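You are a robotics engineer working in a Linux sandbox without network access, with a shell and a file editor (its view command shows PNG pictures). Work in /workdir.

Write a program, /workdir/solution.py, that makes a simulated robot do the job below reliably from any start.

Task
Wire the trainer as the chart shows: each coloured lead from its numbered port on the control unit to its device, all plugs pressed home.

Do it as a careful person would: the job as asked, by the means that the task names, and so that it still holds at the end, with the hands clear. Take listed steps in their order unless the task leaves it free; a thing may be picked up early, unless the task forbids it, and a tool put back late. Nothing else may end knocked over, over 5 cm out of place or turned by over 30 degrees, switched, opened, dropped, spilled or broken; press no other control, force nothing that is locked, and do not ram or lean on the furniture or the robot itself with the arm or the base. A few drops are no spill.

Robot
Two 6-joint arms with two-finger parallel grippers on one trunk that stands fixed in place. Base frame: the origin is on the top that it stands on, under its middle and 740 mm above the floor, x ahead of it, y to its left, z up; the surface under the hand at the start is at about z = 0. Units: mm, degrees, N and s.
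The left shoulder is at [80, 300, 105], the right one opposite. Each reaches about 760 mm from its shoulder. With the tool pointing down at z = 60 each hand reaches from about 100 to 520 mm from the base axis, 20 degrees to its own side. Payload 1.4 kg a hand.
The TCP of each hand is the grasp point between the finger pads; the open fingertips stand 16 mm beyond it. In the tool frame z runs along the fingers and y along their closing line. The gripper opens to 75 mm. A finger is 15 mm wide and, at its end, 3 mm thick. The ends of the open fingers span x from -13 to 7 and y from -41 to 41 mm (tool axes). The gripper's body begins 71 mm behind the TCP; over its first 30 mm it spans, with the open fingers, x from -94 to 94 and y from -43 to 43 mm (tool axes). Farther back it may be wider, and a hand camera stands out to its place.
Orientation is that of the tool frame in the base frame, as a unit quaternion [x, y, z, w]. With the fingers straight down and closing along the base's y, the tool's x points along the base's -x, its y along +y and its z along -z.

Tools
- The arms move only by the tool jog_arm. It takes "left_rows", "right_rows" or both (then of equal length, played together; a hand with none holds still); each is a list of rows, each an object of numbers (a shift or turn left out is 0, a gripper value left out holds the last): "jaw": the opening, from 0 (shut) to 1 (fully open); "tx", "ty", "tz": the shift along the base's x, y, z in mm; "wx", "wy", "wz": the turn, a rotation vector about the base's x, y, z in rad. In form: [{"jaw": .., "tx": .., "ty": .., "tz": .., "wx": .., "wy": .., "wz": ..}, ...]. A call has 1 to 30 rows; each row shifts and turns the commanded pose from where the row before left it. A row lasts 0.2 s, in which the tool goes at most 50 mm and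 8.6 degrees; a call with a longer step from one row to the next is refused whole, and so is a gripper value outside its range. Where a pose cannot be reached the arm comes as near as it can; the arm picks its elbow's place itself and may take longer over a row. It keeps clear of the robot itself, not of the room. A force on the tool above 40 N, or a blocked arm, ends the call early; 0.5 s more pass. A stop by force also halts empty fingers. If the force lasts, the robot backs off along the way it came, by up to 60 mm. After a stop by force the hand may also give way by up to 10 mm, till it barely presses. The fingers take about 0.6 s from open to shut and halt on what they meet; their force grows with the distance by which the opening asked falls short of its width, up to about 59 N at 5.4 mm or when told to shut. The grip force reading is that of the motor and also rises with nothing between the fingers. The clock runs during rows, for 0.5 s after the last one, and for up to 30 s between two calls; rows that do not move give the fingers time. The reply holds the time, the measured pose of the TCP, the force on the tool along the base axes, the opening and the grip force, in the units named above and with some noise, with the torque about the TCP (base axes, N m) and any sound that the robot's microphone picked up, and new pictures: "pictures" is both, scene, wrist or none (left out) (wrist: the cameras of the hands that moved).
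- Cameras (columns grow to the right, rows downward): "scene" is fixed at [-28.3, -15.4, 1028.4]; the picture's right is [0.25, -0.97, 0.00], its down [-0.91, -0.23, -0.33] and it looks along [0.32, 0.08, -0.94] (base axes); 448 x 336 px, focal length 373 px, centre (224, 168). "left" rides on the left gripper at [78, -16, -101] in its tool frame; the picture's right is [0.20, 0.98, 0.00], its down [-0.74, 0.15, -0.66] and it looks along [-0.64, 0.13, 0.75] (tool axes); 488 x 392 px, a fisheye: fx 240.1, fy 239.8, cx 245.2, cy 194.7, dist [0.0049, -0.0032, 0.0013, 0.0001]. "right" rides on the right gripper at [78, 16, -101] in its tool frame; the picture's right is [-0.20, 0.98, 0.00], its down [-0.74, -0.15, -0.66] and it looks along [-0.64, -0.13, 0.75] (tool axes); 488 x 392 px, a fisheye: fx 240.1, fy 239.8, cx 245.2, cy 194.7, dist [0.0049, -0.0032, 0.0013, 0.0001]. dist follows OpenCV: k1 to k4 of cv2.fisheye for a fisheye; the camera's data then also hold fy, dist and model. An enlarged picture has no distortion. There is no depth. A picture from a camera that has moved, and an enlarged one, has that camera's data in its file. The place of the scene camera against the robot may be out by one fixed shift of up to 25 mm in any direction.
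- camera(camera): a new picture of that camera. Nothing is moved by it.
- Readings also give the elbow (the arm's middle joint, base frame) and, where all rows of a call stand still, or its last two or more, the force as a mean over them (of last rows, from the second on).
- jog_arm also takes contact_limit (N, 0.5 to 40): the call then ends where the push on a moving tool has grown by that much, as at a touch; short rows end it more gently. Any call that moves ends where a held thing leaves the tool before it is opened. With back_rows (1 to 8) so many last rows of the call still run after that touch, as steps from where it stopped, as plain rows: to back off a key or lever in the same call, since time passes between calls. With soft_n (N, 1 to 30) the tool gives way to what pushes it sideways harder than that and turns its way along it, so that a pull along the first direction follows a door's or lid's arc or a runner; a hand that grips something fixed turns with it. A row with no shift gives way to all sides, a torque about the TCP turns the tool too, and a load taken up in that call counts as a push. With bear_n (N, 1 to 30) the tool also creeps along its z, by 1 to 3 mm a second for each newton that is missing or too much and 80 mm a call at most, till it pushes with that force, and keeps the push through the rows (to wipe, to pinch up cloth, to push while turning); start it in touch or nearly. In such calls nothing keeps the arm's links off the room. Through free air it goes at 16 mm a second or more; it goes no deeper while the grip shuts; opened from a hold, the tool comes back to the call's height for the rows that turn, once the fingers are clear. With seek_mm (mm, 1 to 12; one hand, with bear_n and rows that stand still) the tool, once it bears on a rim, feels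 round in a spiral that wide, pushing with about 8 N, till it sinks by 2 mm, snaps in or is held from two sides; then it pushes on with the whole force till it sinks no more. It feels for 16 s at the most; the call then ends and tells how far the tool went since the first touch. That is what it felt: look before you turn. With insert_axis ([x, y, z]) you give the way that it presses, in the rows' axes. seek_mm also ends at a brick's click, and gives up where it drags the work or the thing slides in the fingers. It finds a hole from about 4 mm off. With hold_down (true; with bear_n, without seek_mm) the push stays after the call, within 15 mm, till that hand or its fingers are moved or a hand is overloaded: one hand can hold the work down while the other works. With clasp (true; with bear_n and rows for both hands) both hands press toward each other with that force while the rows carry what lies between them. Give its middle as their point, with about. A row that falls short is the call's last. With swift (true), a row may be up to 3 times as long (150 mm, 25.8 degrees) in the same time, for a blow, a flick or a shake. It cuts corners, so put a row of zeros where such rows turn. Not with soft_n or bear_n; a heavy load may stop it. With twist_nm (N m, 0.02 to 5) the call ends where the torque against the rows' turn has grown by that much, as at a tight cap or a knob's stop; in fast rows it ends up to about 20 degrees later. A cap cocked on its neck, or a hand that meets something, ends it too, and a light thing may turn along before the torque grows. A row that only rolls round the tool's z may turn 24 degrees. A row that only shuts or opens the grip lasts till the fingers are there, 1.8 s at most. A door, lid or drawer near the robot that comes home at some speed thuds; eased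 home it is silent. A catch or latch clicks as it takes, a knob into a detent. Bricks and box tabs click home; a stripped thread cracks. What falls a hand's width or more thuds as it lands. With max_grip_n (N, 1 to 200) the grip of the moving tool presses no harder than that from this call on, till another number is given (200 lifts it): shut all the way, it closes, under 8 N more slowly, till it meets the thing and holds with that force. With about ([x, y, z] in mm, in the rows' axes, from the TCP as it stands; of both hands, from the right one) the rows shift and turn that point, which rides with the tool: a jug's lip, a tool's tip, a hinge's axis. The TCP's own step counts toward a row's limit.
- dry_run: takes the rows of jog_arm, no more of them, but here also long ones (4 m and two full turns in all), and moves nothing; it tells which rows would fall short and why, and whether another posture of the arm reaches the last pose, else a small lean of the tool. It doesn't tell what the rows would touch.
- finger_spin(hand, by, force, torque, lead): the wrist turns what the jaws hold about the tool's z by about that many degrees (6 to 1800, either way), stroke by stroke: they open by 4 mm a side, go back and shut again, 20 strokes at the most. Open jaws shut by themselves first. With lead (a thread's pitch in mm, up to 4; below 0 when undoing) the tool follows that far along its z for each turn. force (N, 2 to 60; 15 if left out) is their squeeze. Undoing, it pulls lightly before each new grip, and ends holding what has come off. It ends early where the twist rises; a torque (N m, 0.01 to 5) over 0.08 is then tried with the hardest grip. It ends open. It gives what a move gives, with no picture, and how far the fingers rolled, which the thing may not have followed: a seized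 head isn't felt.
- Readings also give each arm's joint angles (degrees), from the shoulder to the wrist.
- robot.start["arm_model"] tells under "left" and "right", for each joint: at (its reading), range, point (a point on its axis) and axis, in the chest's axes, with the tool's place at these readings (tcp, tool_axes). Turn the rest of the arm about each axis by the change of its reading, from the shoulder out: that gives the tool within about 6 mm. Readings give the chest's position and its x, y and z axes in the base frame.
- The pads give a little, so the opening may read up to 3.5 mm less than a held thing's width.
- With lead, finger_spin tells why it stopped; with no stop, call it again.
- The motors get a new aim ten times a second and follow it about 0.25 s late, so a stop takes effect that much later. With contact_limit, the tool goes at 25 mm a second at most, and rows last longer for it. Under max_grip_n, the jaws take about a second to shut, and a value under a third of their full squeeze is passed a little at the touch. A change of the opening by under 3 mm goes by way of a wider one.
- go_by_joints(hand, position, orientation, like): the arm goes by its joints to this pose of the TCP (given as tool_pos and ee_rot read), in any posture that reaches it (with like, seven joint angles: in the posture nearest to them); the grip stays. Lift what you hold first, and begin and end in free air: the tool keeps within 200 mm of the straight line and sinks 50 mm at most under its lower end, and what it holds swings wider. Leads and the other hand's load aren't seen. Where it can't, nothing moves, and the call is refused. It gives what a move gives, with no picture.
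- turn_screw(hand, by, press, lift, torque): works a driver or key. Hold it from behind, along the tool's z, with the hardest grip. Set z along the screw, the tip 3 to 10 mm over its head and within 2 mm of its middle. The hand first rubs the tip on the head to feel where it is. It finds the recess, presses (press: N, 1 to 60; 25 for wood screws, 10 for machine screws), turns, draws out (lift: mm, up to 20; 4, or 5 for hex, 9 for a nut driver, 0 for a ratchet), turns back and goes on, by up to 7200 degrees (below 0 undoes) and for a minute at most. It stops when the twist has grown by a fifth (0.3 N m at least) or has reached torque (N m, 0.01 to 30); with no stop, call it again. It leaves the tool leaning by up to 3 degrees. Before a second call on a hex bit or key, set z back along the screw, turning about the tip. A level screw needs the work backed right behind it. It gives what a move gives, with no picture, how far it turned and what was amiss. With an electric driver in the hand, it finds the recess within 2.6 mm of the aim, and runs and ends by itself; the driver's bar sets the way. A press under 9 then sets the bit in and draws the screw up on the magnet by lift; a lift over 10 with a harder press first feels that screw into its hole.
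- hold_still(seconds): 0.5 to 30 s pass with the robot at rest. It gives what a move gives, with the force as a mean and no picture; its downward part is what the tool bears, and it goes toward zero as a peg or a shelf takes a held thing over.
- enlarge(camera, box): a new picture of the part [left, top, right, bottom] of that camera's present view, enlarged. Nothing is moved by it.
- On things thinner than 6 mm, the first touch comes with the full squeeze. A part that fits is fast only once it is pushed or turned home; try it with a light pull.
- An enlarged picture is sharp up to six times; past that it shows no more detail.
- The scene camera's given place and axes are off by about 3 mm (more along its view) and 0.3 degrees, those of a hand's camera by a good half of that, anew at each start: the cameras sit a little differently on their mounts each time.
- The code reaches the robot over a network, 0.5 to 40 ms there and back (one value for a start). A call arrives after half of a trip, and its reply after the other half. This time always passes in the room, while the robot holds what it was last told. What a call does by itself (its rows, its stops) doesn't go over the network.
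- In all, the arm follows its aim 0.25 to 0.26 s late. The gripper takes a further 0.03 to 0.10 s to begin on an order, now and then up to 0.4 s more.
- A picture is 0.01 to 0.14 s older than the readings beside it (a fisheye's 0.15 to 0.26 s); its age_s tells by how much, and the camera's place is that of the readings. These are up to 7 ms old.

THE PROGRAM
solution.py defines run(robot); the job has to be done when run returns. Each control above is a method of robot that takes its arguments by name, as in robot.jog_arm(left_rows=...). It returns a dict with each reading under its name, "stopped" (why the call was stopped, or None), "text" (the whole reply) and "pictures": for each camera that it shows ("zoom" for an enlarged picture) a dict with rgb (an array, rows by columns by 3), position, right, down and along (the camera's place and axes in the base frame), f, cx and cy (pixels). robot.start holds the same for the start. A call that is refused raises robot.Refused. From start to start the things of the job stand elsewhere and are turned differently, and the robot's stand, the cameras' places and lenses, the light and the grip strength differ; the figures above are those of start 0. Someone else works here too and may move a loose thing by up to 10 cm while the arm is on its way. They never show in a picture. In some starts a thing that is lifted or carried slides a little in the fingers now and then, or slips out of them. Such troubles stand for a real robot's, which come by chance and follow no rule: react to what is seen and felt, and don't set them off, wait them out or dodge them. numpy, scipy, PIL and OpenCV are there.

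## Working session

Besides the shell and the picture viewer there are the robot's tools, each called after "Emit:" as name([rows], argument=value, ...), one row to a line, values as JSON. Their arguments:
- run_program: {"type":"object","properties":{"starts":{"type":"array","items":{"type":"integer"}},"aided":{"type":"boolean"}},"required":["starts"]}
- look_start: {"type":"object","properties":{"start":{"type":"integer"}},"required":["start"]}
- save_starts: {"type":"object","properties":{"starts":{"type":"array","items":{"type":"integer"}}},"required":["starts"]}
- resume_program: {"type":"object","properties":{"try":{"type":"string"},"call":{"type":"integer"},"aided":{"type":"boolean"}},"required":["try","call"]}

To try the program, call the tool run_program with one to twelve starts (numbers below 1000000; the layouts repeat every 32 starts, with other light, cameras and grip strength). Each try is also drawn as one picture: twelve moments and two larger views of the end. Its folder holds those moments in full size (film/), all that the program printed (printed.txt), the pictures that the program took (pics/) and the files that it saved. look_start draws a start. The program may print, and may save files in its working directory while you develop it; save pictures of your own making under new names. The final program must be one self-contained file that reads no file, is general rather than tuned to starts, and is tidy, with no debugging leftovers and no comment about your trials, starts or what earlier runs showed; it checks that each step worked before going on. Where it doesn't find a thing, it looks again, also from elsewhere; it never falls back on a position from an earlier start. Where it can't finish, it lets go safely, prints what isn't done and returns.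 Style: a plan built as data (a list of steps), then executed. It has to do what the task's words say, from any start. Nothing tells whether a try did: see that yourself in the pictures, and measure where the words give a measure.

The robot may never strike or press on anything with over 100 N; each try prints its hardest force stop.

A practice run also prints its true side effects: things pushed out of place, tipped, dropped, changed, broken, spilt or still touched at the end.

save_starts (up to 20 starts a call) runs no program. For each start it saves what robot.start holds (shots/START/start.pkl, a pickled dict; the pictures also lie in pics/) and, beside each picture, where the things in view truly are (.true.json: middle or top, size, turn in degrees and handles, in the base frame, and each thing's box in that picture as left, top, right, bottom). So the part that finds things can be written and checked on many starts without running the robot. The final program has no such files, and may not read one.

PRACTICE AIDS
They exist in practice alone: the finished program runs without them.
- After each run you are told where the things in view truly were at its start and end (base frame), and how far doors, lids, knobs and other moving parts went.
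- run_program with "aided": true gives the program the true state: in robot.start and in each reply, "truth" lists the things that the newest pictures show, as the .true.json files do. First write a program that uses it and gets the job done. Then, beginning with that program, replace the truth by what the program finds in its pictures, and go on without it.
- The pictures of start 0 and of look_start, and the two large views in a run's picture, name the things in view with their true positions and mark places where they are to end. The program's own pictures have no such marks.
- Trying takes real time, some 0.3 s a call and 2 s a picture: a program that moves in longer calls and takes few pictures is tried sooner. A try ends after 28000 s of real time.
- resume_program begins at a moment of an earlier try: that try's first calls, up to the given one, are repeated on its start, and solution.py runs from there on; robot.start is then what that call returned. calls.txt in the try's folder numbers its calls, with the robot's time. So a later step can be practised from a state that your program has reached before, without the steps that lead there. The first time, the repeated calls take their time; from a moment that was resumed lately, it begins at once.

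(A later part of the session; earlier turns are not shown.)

```bash
cd /workdir; cat src/g_plan.py src/h_run.py
```

```text
# ---------------------------------------------------------------- planning

# The two ends of a lead follow each other, the left one first. A place is x, y and heading of a plug.
ENDS = [(colour, socket) for colour, *sockets in CHART for socket in sorted(sockets, key=SOCKET_Y.get, reverse=True)]
HOME_PLACES = np.array([(HOME_DEPTH - TIP[0], SOCKET_Y[socket], 0) for _, socket in ENDS])
SPOTS = np.array([(x, y, 0.0) for x in range(-230, -70, 25) for y in range(-380, 401, 20)])
HERE, HOME = len(SPOTS), len(SPOTS) + 1
CABLE_LENGTH, CABLE_POINTS, NARROWEST, WIDEST = 380.0, 30, 70.0, 300.0
MAP_CORNER, MAP_SIZE, CELL = np.array([-400.0, -465.0]), np.array([392, 930]), 3
DOUBT = 7.0  # By how much more a plug or cable may be off when it is only foreseen.

# Costs, where a plain move costs 1.
SWITCHING, HALF_WIRED, COVERING, COVERED, CLEARING = 0.6, 2.5, 1.0, 3.0, 3.5
CURLING, HOOKED, BURYING = 5.0, 9.0, 10.0

# `under[a, b]` tells that lead a passes under lead b, and `links[a, b]` is the sum of the signs of those
# crossings. Carrying a plug of a cannot change that sum. If both sums are not 0, the leads are hooked.
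Layout = collections.namedtuple("Layout", "places loose cables under links")
# A plan is a list of steps. A step's `outcome` holds the places of all plugs as they are foreseen after it.
Step = collections.namedtuple("Step", "action hand end hold target outcome")
# One way to move a plug, with the costs of taking it from and of laying it at each of its places.
Way = collections.namedtuple("Way", "end hand hold heading take lay")
# A part of a plan, with how each lead lies after it, what it costs and, as `score`, about what the whole will.
Draft = collections.namedtuple("Draft", "score paid lies under links bother steps")

# For each order of wiring: whether lead a comes before lead b.
ORDERS = np.array([np.less.outer(ranks, ranks) for ranks in itertools.permutations(range(len(CHART)))], np.float32)


def backward(places):
    """The ways in which the cables leave plugs at these places."""
    return -np.stack([np.cos(np.radians(places[..., 2])), np.sin(np.radians(places[..., 2]))], -1)


def spines(places):
    """Points along the middle of plugs at these places."""
    return places[..., None, :2] + backward(places)[..., None, :] * np.array([[-10], [4], [18]])


def cable_course(a, b):
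    """Where cables are expected to lie between plugs at the places a and b."""
    ways = backward(a), backward(b)
    boots = [end[:, :2] + 26 * way for end, way in zip((a, b), ways)]
    gap = np.linalg.norm(boots[1] - boots[0], axis=1, keepdims=True)
    slack = 0.6 * np.sqrt(np.maximum(CABLE_LENGTH ** 2 - gap ** 2, 0))
    inward = 0.36 * np.clip((gap - 90) / 150, 0, 1) * (boots[1] - boots[0])
    inward[:, 1] += 0.8 * np.maximum(100 - abs(a[:, 1] - b[:, 1]), 0)
    t = np.linspace(0, 1, CABLE_POINTS - 2)[:, None, None]
    curve = ((1 - t) ** 3 * boots[0] + 3 * (1 - t) ** 2 * t * (boots[0] + slack * ways[0] + inward)
             + 3 * (1 - t) * t ** 2 * (boots[1] + slack * ways[1] - inward) + t ** 3 * boots[1])
    return np.concatenate([a[None, :, :2], curve, b[None, :, :2]]).swapaxes(0, 1)


def crossings(course, other):
    """For each pair of segments of two courses: 1 if the other crosses to the left, -1 if to the right, else 0."""
    def passing(line, points):
        left = np.diff(line, axis=-2)[..., ::-1] * np.float32([-1, 1])
        return np.diff(np.int8(left @ points.swapaxes(-1, -2) > (left * line[..., :-1, :]).sum(-1, keepdims=True)))
    return passing(course, other) * abs(passing(other, course)).swapaxes(-1, -2)


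def cells(points):
    """Where these points are in a map of distances."""
    index = np.clip((points[..., :2] - MAP_CORNER) // CELL, 0, MAP_SIZE // CELL - 1).astype(np.int32)
    return index[..., 1] * (MAP_SIZE[0] // CELL) + index[..., 0]


def distances_to(*courses):
    """A map of the table that tells how far the nearest of these courses is."""
    image = np.ones(MAP_SIZE[::-1] // CELL, np.uint8)
    cv2.polylines(image, [((course - MAP_CORNER) // CELL).astype(np.int32) for course in courses], False, 0)
    return CELL * cv2.distanceTransform(image, cv2.DIST_L2, 5).ravel()


def within(distance, reach):
    """Rises from 0 to 1 as a distance comes within reach."""
    return expit((reach - distance) / 3)


class Shadow:
    """How a lead that lies so is in the way of others."""

    def __init__(self, places, cable, doubt):
        self.to_cable, self.to_plugs = distances_to(cable) - doubt, distances_to(*spines(places)) - doubt

    def hinders(self, pinches, doubt=0, by_cable=3):
        """The cost of closing the fingers at these cells."""
        return np.maximum(4 * within(self.to_plugs[pinches], 26 + doubt),
                          by_cable * within(self.to_cable[pinches], 17 + doubt))

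    def meets(self, cables, doubt):
        """How surely each cable, given by its cells, crosses this lead, and how surely it lies by a plug of it."""
        return within(self.to_cable[cables].min(-1), 7 + doubt), within(self.to_plugs[cables].min(-1), 17 + doubt)


def shadows_of(layout):
    return [Shadow(layout.places[2 * k:2 * k + 2], cable, 0) for k, cable in enumerate(layout.cables)]


def hindrance(layout, end, hold):
    """For each lead, what it adds to the cost of taking a plug with this hold."""
    pinch = cells(layout.places[end, :2] - hold.along * backward(layout.places[end]))
    return np.array([(k != end // 2) * shadow.hinders(pinch, 0, 3 if hold.along or layout.under[end // 2, k] else 1.5)
                     for k, shadow in enumerate(shadows_of(layout))])


WIRED = np.array([distances_to(course) for course in cable_course(HOME_PLACES[::2], HOME_PLACES[1::2])])


class Lead:
    """All ways in which one lead may lie, with each plug on a spot, where it is now or in its socket."""

    def __init__(self, index, layout):
        ends = [2 * index, 2 * index + 1]
        self.places = np.array([np.vstack([SPOTS, layout.places[end], HOME_PLACES[end]]) for end in ends])
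        (x, y), now = np.moveaxis(self.places[0, :, None, :2] - self.places[1, :, :2], -1, 0), HOME - layout.loose[ends]
        allowed = (np.hypot(x, y) < WIDEST) & (y >= NARROWEST)
        allowed[tuple(now)] = True
        self.pairs = np.argwhere(allowed)
        self.now = (self.pairs == now).all(1).argmax()
        self.plugs, self.loose = self.places[[0, 1], self.pairs], self.pairs != HOME
        self.cables, self.shadows = np.float32(cable_course(self.plugs[:, 0], self.plugs[:, 1])), {}
        still = np.exp(-((self.plugs - self.plugs[self.now])[..., :2] ** 2).sum(2) / 120 ** 2)
        kept = still @ np.linspace((1, 0), (0, 1), CABLE_POINTS).T * self.loose.any(1, keepdims=True)
        self.cables += kept[..., None] * (layout.cables[index] - self.cables[self.now])
        self.cables[self.now] = layout.cables[index]
        self.cells, self.doubt = cells(self.cables), DOUBT * (np.arange(len(self.pairs)) != self.now)
        to_cable, to_plugs = WIRED[:, self.cells].min(2), WIRED[:, cells(spines(self.plugs))].min((2, 3))
        self.blocks = within(np.minimum(to_cable - 7, to_plugs - 17), DOUBT + self.doubt).T * self.loose.any(1)[:, None]
        self.blocks[:, index] = 0
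        travel = abs(self.plugs - HOME_PLACES[ends])[..., 1]
        self.to_go = (1.2 * np.maximum(1, 0.5 + travel / 200) * self.loose).sum(1)

        # Carrying a plug far from its mate drags that along or, if it is plugged in, tugs at it.
        mates, spread = self.plugs[:, ::-1, :2], np.hypot(x, y)[allowed][:, None]
        lowered = np.stack([behind(self.plugs[..., 0]), self.plugs[..., 1]], -1)
        tug = np.linalg.norm(lowered - mates, axis=-1) * self.loose
        self.strain = np.where(self.loose[:, ::-1], (np.maximum(spread - 230, 0) / 90) ** 2, 9 * (tug > WIDEST))
        self.strain += np.maximum(-365 - self.cables[..., 0].min(1, keepdims=True), 0) / 40
        self.dragged = cells(mates + unit(lowered - (60, 0) - mates) * 0.35 * np.maximum(spread - 170, 0)[..., None])

        # A plug that is laid close beside and behind its mate makes the cable curl.
        lag = mates[..., 0] - self.plugs[..., 0]
        self.strain += CURLING * np.clip((lag + 5) / 30, 0, 1) * np.clip((150 - y[allowed][:, None]) / 30, 0, 1)

    def shadow(self, lie):
        if lie not in self.shadows:
            self.shadows[lie] = Shadow(self.plugs[lie], self.cables[lie], self.doubt[lie])
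        return self.shadows[lie]

    def search(self, start, ways, arriving, most):
        """Finds the cheapest moves from one lie to all others, up to `most` of them.

        Gives the costs, and a function that tells the moves to a lie: each as its way and the pair that it ends in.
        """
        arrive = np.full((2, HOME + 1, HOME + 1), np.inf, np.float32)
        arrive[0, self.pairs[:, 0], self.pairs[:, 1]], arrive[1, self.pairs[:, 1], self.pairs[:, 0]] = arriving.T
        tables = [np.full(arrive.shape[1:], np.inf, np.float32)]
        tables[0][tuple(self.pairs[start])] = 0
        for _ in range(most):
            tables.append(tables[-1].copy())
            for way in ways:
                before, after = (table.T if way.end % 2 else table for table in tables[-2:])
                taken = (before + way.take[:, None]).min(0)
                np.minimum(after, taken + way.lay[:, None] + arrive[way.end % 2], out=after)

        def moves_to(lie):
            pair, moves = self.pairs[lie].copy(), []
            for after, before in itertools.pairwise(tables[::-1]):
                if after[tuple(pair)] < before[tuple(pair)]:
                    costs = np.array([(before[pair[0]] if way.end % 2 else before[:, pair[1]])
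                                      + way.take + way.lay[pair[way.end % 2]]
                                      + arrive[way.end % 2][tuple(np.roll(pair, way.end % 2))] for way in ways])
                    choice, source = np.unravel_index(costs.argmin(), costs.shape)
                    moves.insert(0, (ways[choice], pair.copy()))
                    pair[ways[choice].end % 2] = source
            return moves
        return tables[-1][tuple(self.pairs.T)], moves_to


class Planner:
    """A beam search for the order in which leads are laid aside and wired, so that none is buried or tangled."""

    def __init__(self, hands, layout, setbacks, detours, busy):
        """`detours` are the ends laid down since one was plugged in, each with where it came from."""
        self.hands, self.layout, self.setbacks, self.detours, self.busy = hands, layout, setbacks, detours, busy
        self.haste = 1 + 0.2 * max(len(detours) - 12, 0)
        self.leads = [Lead(index, layout) for index in range(len(CHART))]
        self.ways = [list(self.ways_for(end)) for end in range(len(ENDS))]

    def ways_for(self, end):
        """The hands and holds that move a plug, with the costs of taking and of laying it at each of its places.

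        Holds other than the working one only take it where it is now and lay it nearby, to turn it or to free it.
        """
        places, here = self.leads[end // 2].places[end % 2], self.layout.places[end].round().tolist()
        unwelcome = np.maximum(-155 - places[:, 0], 0) / 75 + sum(
            within(np.linalg.norm(places[:, :2] - left, axis=1), 40) for its, left in self.detours if its == end)
        prices = {(hand, hold): self.haste + 0.6 * (hold != WORK_HOLD) + self.setbacks[end, hand.side, hold.along]
                  + (hold.yaw != 0) for hand in self.hands for hold in HOLDS
                  if self.layout.loose[end] and hand.can_take(*here, hold)}
        for hand in self.hands:
            stretch = np.maximum(-(places[:, 1] + hand.trainer[1, 3]) * hand.sign, 0) / 600
            reach = np.where([hand.can_take(x - 10, y, 0) for x, y, _ in SPOTS.tolist()], 0, np.inf)
            take = np.r_[reach + self.haste, prices.get((hand, WORK_HOLD), np.inf), np.inf]
            lay = np.r_[reach, np.inf, 0 if hand.can_plug_in(ENDS[end][1]) else np.inf]
            yield Way(end, hand, WORK_HOLD, 0, take + stretch, lay + stretch + unwelcome)
        totals = {key: price + hindrance(self.layout, end, key[1]).sum() for key, price in prices.items()}
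        plain = min(totals.get((hand, WORK_HOLD), np.inf) for hand in self.hands)
        for hand, hold in [key for key in sorted(totals, key=totals.get) if totals[key] < plain - 0.7][:3]:
            for heading in (-100, 100) if hold.yaw else (0,):
                turning = abs(wrapped(heading + hold.yaw) - wrapped(here[2] + hold.yaw))
                near = [turning < 150 and np.hypot(x - here[0], y - here[1]) < 130
                        and hand.can_take(x, y, heading, hold)
                        and any(other.can_take(x, y, heading) for other in self.hands) for x, y, _ in SPOTS.tolist()]
                take = np.where(np.arange(HOME + 1) == HERE, prices[hand, hold], np.inf)
                yield Way(end, hand, hold, heading, take, np.where(near + [False] * 2, unwelcome, np.inf))

    def options(self, draft, mine, shadows):
        """Searches the moves of one lead while the others lie still. A covered lead is moved only once.

        A plug is not laid where it was, nor far behind that, since its cable would bunch up.
        """
        lead, spot, covered = self.leads[mine], np.arange(HOME + 1) < HERE, draft.under[mine].any()
        ways, arriving = [], lead.strain.copy()
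        for way in self.ways[2 * mine] + self.ways[2 * mine + 1]:
            places = lead.places[way.end % 2]
            pinches = cells(places[:, :2] - way.hold.along * backward(places))
            take = sum(shadow.hinders(pinches, DOUBT * spot, 3 if way.hold.along or draft.under[mine, k] else 1.5)
                       for k, shadow in shadows.items())
            back, aside, _ = (lead.plugs[draft.lies[mine], way.end % 2] - places).T
            lay = np.maximum(back - (0 if covered else 40 + 0.4 * abs(aside)), 0) / 40
            lay += 2 * within(np.hypot(back, aside), 40) * (way.hold == WORK_HOLD)
            lay += sum(shadow.hinders(cells(places), DOUBT) + 0.1 * shadow.hinders(cells(places), 3 * DOUBT)
                       for shadow in shadows.values())
            ways.append(way._replace(take=np.float32(way.take + take), lay=np.float32(way.lay + lay * spot)))
        for shadow in shadows.values():
            worse = shadow.hinders(lead.dragged) - shadow.hinders(lead.cells[:, [-1, 0]])
            arriving += 0.6 * np.maximum(worse, 0) * lead.loose[:, ::-1]
        return lead.search(draft.lies[mine], ways, arriving, 1 if covered else 7)

    def outlook(self, lies, bother):
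        """About what is left to pay for these lies. `bother[a, b]` tells how surely lead b hinders moving lead a."""
        loose = np.stack(np.broadcast_arrays(*[lead.loose[lie] for lead, lie in zip(self.leads, lies)]), 1)
        blocks = np.stack(np.broadcast_arrays(*[lead.blocks[lie] for lead, lie in zip(self.leads, lies)]), 1)
        bother = bother * loose.any(2)[..., None]
< truncated lines 249-274 >
...um(1) > abs(draft.links[mine, k]))
            elif draft.under[mine, k]:
                under[:, mine, k] = crossing > 0.5
            under[:, k, mine] = crossing > 0.5
            hindered = shadow.hinders(lead.cells[lies][:, [0, -1]], 0, 1.5) * lead.loose[lies]
            bother[:, mine, k] = np.maximum(under[:, mine, k], hindered.max(1) / 4)
            bother[:, k, mine] = np.maximum(crossing, by_plugs)
            if k in self.unwired(draft):
                costs += bother[:, k, mine] * np.where(lead.loose[lies].all(1), COVERING, BURYING)
        hooks = HOOKED * abs(links * links.swapaxes(1, 2))
        costs += hooks[:, mine].sum(1) / 2
        after = [lies if k == mine else lie for k, lie in enumerate(draft.lies)]
        scores = costs + self.outlook(after, bother) + hooks.sum((1, 2)) / 2
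        traits = np.c_[lead.blocks[lies][:, self.unwired(draft)] > 0.5, lead.loose[lies]]
        kinds = traits @ 2 ** np.arange(traits.shape[1])
        order = scores.argsort()
        for n in {*order[np.sort(np.unique(kinds[order], return_index=True)[1])[:3]], *np.flatnonzero(kinds == 0)}:
            for k in shadows:
                links[n, k, mine] = (draft.links[mine, k] + signs(k, n).sum()) * under[n, k, mine]
            places = np.vstack([other.plugs[lie] for other, lie in zip(self.leads, draft.lies)])
            steps = list(draft.steps)
            for way, pair in moves_to(lies[n]):
                places[2 * mine:2 * mine + 2] = lead.places[[0, 1], pair]
                steps.append(Step("plug in" if pair[way.end % 2] == HOME else "lay down", way.hand, way.end, way.hold,
                                  places[way.end] + (0, 0, way.heading), places.copy()))
            yield Draft(scores[n], costs[n], [lies[n] if k == mine else lie for k, lie in enumerate(draft.lies)],
                        under[n], links[n], bother[n], steps)

    def unwired(self, draft):
        return [k for k, lie in enumerate(draft.lies) if self.leads[k].loose[lie].any()]

    @staticmethod
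    def best_of(drafts, count, greed=0.0):
        """The best drafts that differ from each other. No more than half of them end with the same lead."""
        chosen = []
        for draft in sorted(drafts, key=lambda draft: draft.score - greed * draft.paid):
            last, others = draft.steps[-1], [other.steps[-1] for other in chosen]
            if (all(abs(last.outcome - other.outcome)[:, :2].max() > 45 for other in others)
                    and sum(last.end // 2 == other.end // 2 for other in others) < count / 2):
                chosen.append(draft)
        return chosen[:count]

    def plan(self, width=8):
        """Each round wires one more lead, after laying others elsewhere up to six times."""
        hindered = [hindrance(self.layout, end, WORK_HOLD) * loose / 4 for end, loose in enumerate(self.layout.loose)]
        bother = np.maximum(self.layout.under, np.maximum(hindered[::2], hindered[1::2]))
        beam = [Draft(0.0, 0.0, [lead.now for lead in self.leads], self.layout.under, self.layout.links, bother, [])]
        while True:
            drafts, further, left = beam, [], len(self.unwired(beam[0]))
            for _ in range(7):
                grown = [longer for draft in drafts for k in self.unwired(draft)
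                         if not draft.steps or draft.steps[-1].end // 2 != k or draft.under[k].any()
                         for longer in self.grow(draft, k)]
                further = self.best_of(further + [draft for draft in grown if len(self.unwired(draft)) < left], width)
                limit = further[0].score + 1 if further else np.inf
                hopeful = [draft for draft in grown if len(self.unwired(draft)) == left and draft.score < limit]
                drafts = self.best_of(hopeful, width, 0.4)
            if not further:
                return beam[0]
            beam = further


# ---------------------------------------------------------------- the job

# Poses of the left tool in the base frame: x, y, z, heading and tilt.
REST, PARK = (255, 290, 220, -25, 19), (230, 420, 250, 20, 32)
VIEWPOINTS = [(270, 150, 215, 0, 20), REST, (230, 150, 170, 0, 3), (290, 400, 180, 20, 8), (210, 230, 140, -50, -5)]
TABLE_VIEWS = [(235, 300, 150, 0, -4), (235, 200, 150, 0, -4), (230, 390, 150, 30, -4)]
MOST_PLANS, MOST_PRESSES = 60, 3


class Bench:
    """What is known of the leads, and the steps that change it."""

    def __init__(self, robot):
        self.robot, self.depths, self.plugs, self.layout, self.overview = robot, {}, {}, None, None
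        self.hands = [Worker(robot, side, self.depths) for side in ("left", "right")]
        self.setbacks, self.presses, self.detours, self.busy = collections.Counter(), collections.Counter(), [], None

    def find_trainer(self):
        for hand in self.hands:
            for viewpoint in TABLE_VIEWS:
                hand.view_from(viewpoint)
                if hand.centre_camera():
                    break
            for viewpoint in VIEWPOINTS:
                hand.view_from(viewpoint)
                if hand.find_trainer():
                    break
            else:
                raise Trouble(f"the {hand.side} camera does not find the trainer")
            hand.view_from(REST)

    def unplugged(self, colour):
        return [end for end, (its, socket) in enumerate(ENDS) if its == colour and socket not in self.depths]

    def sight_plugs(self, hands, colour, found):
        """Adds the loose plugs of one colour that these hands see to `found`, each with how well it is seen."""
        sightings = [(rating - apart(pose, hand.camera()) / 2500, pose, hand) for hand in hands for rating, pose
                     in lying_plugs(hand.pictures[0], hand.camera(), colour, span=(260, 520)) if pose[0, 3] < -14]
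        known = [self.plugs[end] for end in self.unplugged(colour) if end in self.plugs]
        for rating, pose, hand in sorted(sightings, key=lambda sighting: -sighting[0]):
            if rating < 0.3 or sum(share > 0.8 for _, share in found) >= len(self.unplugged(colour)):
                break
            if any(apart(pose, other) < 14 and share > 0.8 for other, share in found):
                continue
            same = [old for old in known if apart(old, pose) < 4 and abs(old[:3, 0] @ pose[:3, 0]) > 0.96]
            if same and rating > 0.65:
                pose, share = same[0], 0.85
            else:
                pose, share = hand.make_out(hand.close_up(pose), colour, pose)
            twins = [other for other in found if apart(pose, other[0]) < 14]
            if share > max([0.45] + [its for _, its in twins]) and pose[0, 3] < -12 and pose[2, 3] < 27:
                found[:] = [other for other in found if apart(pose, other[0]) >= 14] + [(pose, share)]

    def survey(self):
        """Finds the loose plugs and the cables, from more viewpoints while a plug is missing."""
        found = {colour: [] for colour in HUES}
        for viewpoint in [REST] + [other for other in VIEWPOINTS if other != REST]:
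            missing = [colour for colour in HUES
                       if sum(share > 0.65 for _, share in found[colour]) < len(self.unplugged(colour))]
            if not missing:
                break
            for hand in self.hands:
                hand.view_from(viewpoint)
            hands = [hand for hand in self.hands if hand.look() or viewpoint == REST and hand.find_trainer()]
            for colour in missing:
                self.sight_plugs(hands, colour, found[colour])
        self.park()
        before, self.plugs = self.plugs, {}
        for colour in HUES:
            ends = self.unplugged(colour)
            poses = [pose for pose, _ in sorted(found[colour], key=lambda entry: -entry[1])[:len(ends)]]
            self.plugs.update(zip(ends, sorted(poses, key=lambda pose: -pose[1, 3])))
        for end, side, along in list(self.setbacks):
            if end not in self.plugs or end not in before or apart(before[end], self.plugs[end]) > 30:
                del self.setbacks[end, side, along]
        self.overview = self.overview or Overview(self.robot, self.hands[0].trainer, self.plugs)
        poses = [self.plugs.get(end, in_socket(socket)) for end, (_, socket) in enumerate(ENDS)]
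        self.layout = self.overview.layout(poses, np.isin(np.arange(len(ENDS)), list(self.plugs)))

    def park(self, but=None):
        for hand in self.hands:
            if hand is not but:
                hand.view_from(PARK)

    def nearest_hand(self, y):
        return min(self.hands, key=lambda hand: abs(carry(hand.trainer, (0, y, 0))[1] - hand.pivots[0, 1]))

    def inspect(self):
        """Measures from above how deep each plug sits that was plugged in, and forgets those that have come out."""
        seen = dict.fromkeys(self.depths, -np.inf)
        for aside, y in itertools.product((0, 30), (228, 0, -228)):
            group = [(colour, socket) for colour, socket in ENDS
                     if abs(SOCKET_Y[socket] - y) < 100 and seen.get(socket, HOME_DEPTH) < SEATED_DEPTH]
            if group:
                hand = self.nearest_hand(y)
                self.park(but=hand)
                hand.view_from(REST)
                hand.go(tool_pose(-35 - aside, y + aside, 140, 0, 10), stride=35.0)
                hand.look()
                seen.update({socket: max(seen[socket], hand.depth_in(socket, colour)) for colour, socket in group})
        self.depths.clear()
        self.depths.update({socket: depth for socket, depth in seen.items() if depth > -5})
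        for hand in self.hands:
            hand.sounds.clear()

    def make_plan(self):
        """The steps that are left. Plugs that sit too shallow in their sockets come first.

        If there is no way to free a lead from under others, it is wired as it lies.
        """
        pressing = [Step("press home", self.nearest_hand(SOCKET_Y[socket]), end, WORK_HOLD, HOME_PLACES[end],
                         self.layout.places) for end, (_, socket) in enumerate(ENDS)
                    if self.depths.get(socket, HOME_DEPTH) < SEATED_DEPTH and self.presses[socket] < MOST_PRESSES]
        uncovered = self.layout._replace(under=np.zeros_like(self.layout.under), links=np.zeros_like(self.layout.links))
        plans = (Planner(self.hands, layout, self.setbacks, self.detours, self.busy).plan().steps
                 for layout in (self.layout, uncovered))
        return pressing or next(filter(None, plans), [])

    def press_again(self, step):
        hand, socket = step.hand, ENDS[step.end][1]
        plug = in_socket(socket, self.depths[socket])
        self.presses[socket] += 1
        hand.view_from(REST)
        hand.move(raised(plug @ grip(step.hold), HOVER), stride=35.0)
        hand.look()
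        hand.grasp(plug, step.hold, rolled=True)
        try:
            hand.see_held()
            self.depths[socket] = hand.press_home(socket)
        finally:
            if hand.held is not None:
                hand.let_go()

    def move_plug(self, step):
        hand, (colour, socket), covered = step.hand, ENDS[step.end], self.layout.under[step.end // 2].any()
        hand.view_from(REST)
        plug, in_the_way, away = hand.get_over(colour, self.plugs[step.end], step.hold)
        if in_the_way and self.setbacks[step.end, hand.side, step.hold.along] < 4:
            for other in self.hands:
                self.setbacks[step.end, other.side, step.hold.along] += 2
            raise Trouble(f"another lead lies in the way of the {colour} plug")
        hand.grasp(upright(plug), step.hold, on_edge(plug), 3.0 * away.any())
        try:
            hand.lift()
            if away.any() and hand.others_in(ON_BODY, hand.pictures[1], colour, hand.tool() @ hand.held) > 0.1:
                raise Trouble(f"another lead has come between the fingers with the {colour} plug")
            if step.action == "lay down":
                self.detours += [(step.end, plug[:2, 3])]
                hand.lay(placed(*step.target[:2], BODY_HALF, step.target[2]), covered)
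            else:
                hand.start_pin(socket, covered)
                self.depths[socket] = hand.press_home(socket)
                self.detours.clear()
        except Trouble:
            if hand.held is not None:
                hand.put_back(shifted(upright(plug), [min(25 * away[0], 0), 25 * away[1]]))
            raise

    def as_foreseen(self, done, coming):
        """Whether the coming step goes on with the same lead, which is still free and lies as the plan expected."""
        off = np.linalg.norm((self.layout.places - done.outcome)[:, :2], axis=1)
        return (coming.end // 2 == done.end // 2 and not self.layout.under[coming.end // 2].any()
                and np.delete(off, coming.end).max() < 16 and self.layout.loose[coming.end]
                and coming.hand.can_take(*self.layout.places[coming.end].round().tolist(), coming.hold)
                and hindrance(self.layout, coming.end, coming.hold).sum() < 0.5)

    def execute(self, plan):
        """Carries out a plan's steps in turn, till one fails or the leads lie otherwise than it expected."""
        actions = {"plug in": self.move_plug, "lay down": self.move_plug, "press home": self.press_again}
        for step, coming in itertools.zip_longest(plan, plan[1:]):
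            try:
                actions[step.action](step)
            except Trouble as trouble:
                print(f"Trying anew: {trouble}.")
                self.setbacks[step.end, step.hand.side, step.hold.along] += 1
                coming = None
            self.busy = (coming or step).end // 2
            step.hand.view_from(REST)
            if (any("pop" in hand.sounds for hand in self.hands) or len(self.depths) == len(ENDS)
                    or self.depths.get(ENDS[step.end][1], HOME_DEPTH) < SEATED_DEPTH):
                self.inspect()
            self.survey()
            if coming is None or not self.as_foreseen(step, coming):
                return

    def undone(self):
        return [f"{colour} lead in socket {socket}" for colour, socket in ENDS
                if self.depths.get(socket, 0) < SEATED_DEPTH]

    def work(self):
        """Plans and executes till no step is left."""
        self.find_trainer()
        self.survey()
        for _ in range(MOST_PLANS):
            plan = self.make_plan()
            if not plan:
                return
            self.execute(plan)
        raise Trouble("the steps do not get the job any further")


def run(robot):
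    bench = Bench(robot)
    try:
        bench.work()
        if bench.undone():
            print("No step is left, but not all is wired. Looking at everything anew.")
            bench.work()
    except (Trouble, robot.Refused) as trouble:
        print(f"Stopped: {trouble}.")
        for hand in bench.hands:
            if hand.held is not None:
                hand.let_go()
    bench.park()
    print("Not done: " + ", ".join(bench.undone()) if bench.undone() else "All leads are wired as the chart shows.")
```

```bash
cd /workdir; cat tools/t_new.py; sed -n 245,276p src/g_plan.py
```

```text
from ld import *
import core
COL=[(40,40,220),(0,190,230),(220,90,30),(50,160,40)]
def show(plan): return ' '.join(f"{p.hand.side[0].upper()}:{ENDS[p.end][0][0]}"+(ENDS[p.end][1][:2] if p.action=='plug in' else f"{'lr'[p.end%2]}({p.target[0]:.0f},{p.target[1]:.0f})")+('' if p.hold==WORK_HOLD else str(tuple(p.hold))) for p in plan)
def draw(places,cables,label):
    im=np.full((106,210,3),235,np.uint8)
    f=lambda p:(int((105-p[1]/4)*16),int((2-p[0]/4)*16))
    for k,c in enumerate(cables):
        for a,b in zip(c,c[1:]): cv2.line(im,f(a),f(b),COL[k],1,cv2.LINE_AA,4)
        for e in (2*k,2*k+1): cv2.circle(im,f(places[e]),44,COL[k],-1,cv2.LINE_AA,4)
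    cv2.putText(im,label,(1,103),0,.36,(0,0,0),1,cv2.LINE_AA); im[:,-1]=0; im[-1]=0
    return im
def load(a):
    run,k=(a+':0').split(':')[:2]; s=int(run.split('start')[1])%32
    st=pickle.load(open(f'/workdir/runs/{run}/states.pkl','rb'))[int(k)]
    class R: start=pickle.load(open(f'/workdir/shots/{s}/start.pkl','rb'))
    hands=[Worker(R,k,{}) for k in ('left','right')]
    for h,(t,e) in zip(hands,st['trainers']): h.trainer,h.errors=t,e; h.joints=h.solve(tool_pose(REST[0],REST[1]*h.sign,REST[2],REST[3]*h.sign,REST[4]))[0]
    L=Layout(*st['layout']); L=L._replace(cables=[c[np.linspace(0,len(c)-1,CABLE_POINTS).round().astype(int),:2] for c in L.cables])
    return hands,L,st
def one(a):
    hands,L,st=load(a)
    t0=time.time(); P=Planner(hands,L,st['setbacks'],st['detours'] if isinstance(st['detours'],list) else [],st.get('busy')); t=time.time()
    parent={}; g=P.grow; n=[0]
    def grow(d,k):
        n[0]+=1
        for c in g(d,k): parent[id(c)]=(d,c); yield c
    P.grow=grow
    D=P.plan(); chain=[D]
    while id(chain[0]) in parent: chain.insert(0,parent[id(chain[0])][0])
    ims=[draw(np.vstack([l.plugs[i] for l,i in zip(P.leads,d.lies)]),[l.cables[i] for l,i in zip(P.leads,d.lies)],
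              (f'{len(d.steps)} paid {d.paid:.1f} sc {d.score:.1f}' if d.steps else a+' '+' '.join(f'{CHART[a][0][0]}<{CHART[c][0][0]}' for a,c in np.argwhere(L.under)))) for d in chain[:-1]]
    ims=(ims+[0*ims[0]]*9)[:9]
    return f"{a} n{len(D.steps)} c{D.paid:.1f} t{t-t0:.0f}+{time.time()-t:.0f} g{n[0]} {show(D.steps)}",np.hstack(ims)
if __name__=='__main__':
    import multiprocessing as mp
    ims=[]
    for r,im in mp.Pool(2).imap(one,sys.argv[1:]): print(r,flush=True); ims.append(im)
    cv2.imwrite('/workdir/view/a.png',np.vstack(ims))
        """About what is left to pay for these lies. `bother[a, b]` tells how surely lead b hinders moving lead a."""
        loose = np.stack(np.broadcast_arrays(*[lead.loose[lie] for lead, lie in zip(self.leads, lies)]), 1)
        blocks = np.stack(np.broadcast_arrays(*[lead.blocks[lie] for lead, lie in zip(self.leads, lies)]), 1)
        bother = bother * loose.any(2)[..., None]
        waits = np.maximum(self.haste * CLEARING * bother, BURYING * blocks.swapaxes(1, 2))
        waits = np.float32(waits * loose.any(2)[..., None] * loose.any(2)[:, None])
        clearing = np.minimum(waits.transpose(2, 0, 1) @ ORDERS.transpose(2, 1, 0), self.haste * CLEARING).sum(0).min(1)
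        return (self.haste * sum(lead.to_go[lie] for lead, lie in zip(self.leads, lies)) + clearing
                + HOOKED / 2 * (bother * ~loose.all(2)[:, None]).sum((1, 2)))

    def grow(self, draft, mine):
        """The most promising drafts in which one more lead has been wired or laid elsewhere."""
        lead = self.leads[mine]
        shadows = {k: other.shadow(draft.lies[k]) for k, other in enumerate(self.leads) if k != mine}
        costs, moves_to = self.options(draft, mine, shadows)
        lies = np.flatnonzero((costs > 0) & (costs < np.inf))
        costs = draft.paid + costs[lies] + COVERED * draft.under[mine].sum()
        costs += SWITCHING * (not draft.steps and mine != self.busy)
        costs += HALF_WIRED * (lead.loose[lies].sum(1) == 1) * (not draft.under[mine].any())
        under, links, bother = (np.repeat(table[None], len(lies), 0)
                                for table in (draft.under, draft.links, draft.bother))

        def signs(k, chosen):
            return crossings(lead.cables[lies[chosen]], self.leads[k].cables[draft.lies[k]]).sum(-1)
        for k, shadow in shadows.items():
            crossing, by_plugs = shadow.meets(lead.cells[lies], DOUBT)
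            if draft.links[mine, k]:
                crossed = signs(k, np.s_[:])
                links[:, k, mine] = draft.links[mine, k] + crossed.sum(1)
                crossing = (links[:, k, mine] != 0) | (abs(crossed).sum(1) > abs(draft.links[mine, k]))
            elif draft.under[mine, k]:
                under[:, mine, k] = crossing > 0.5
```

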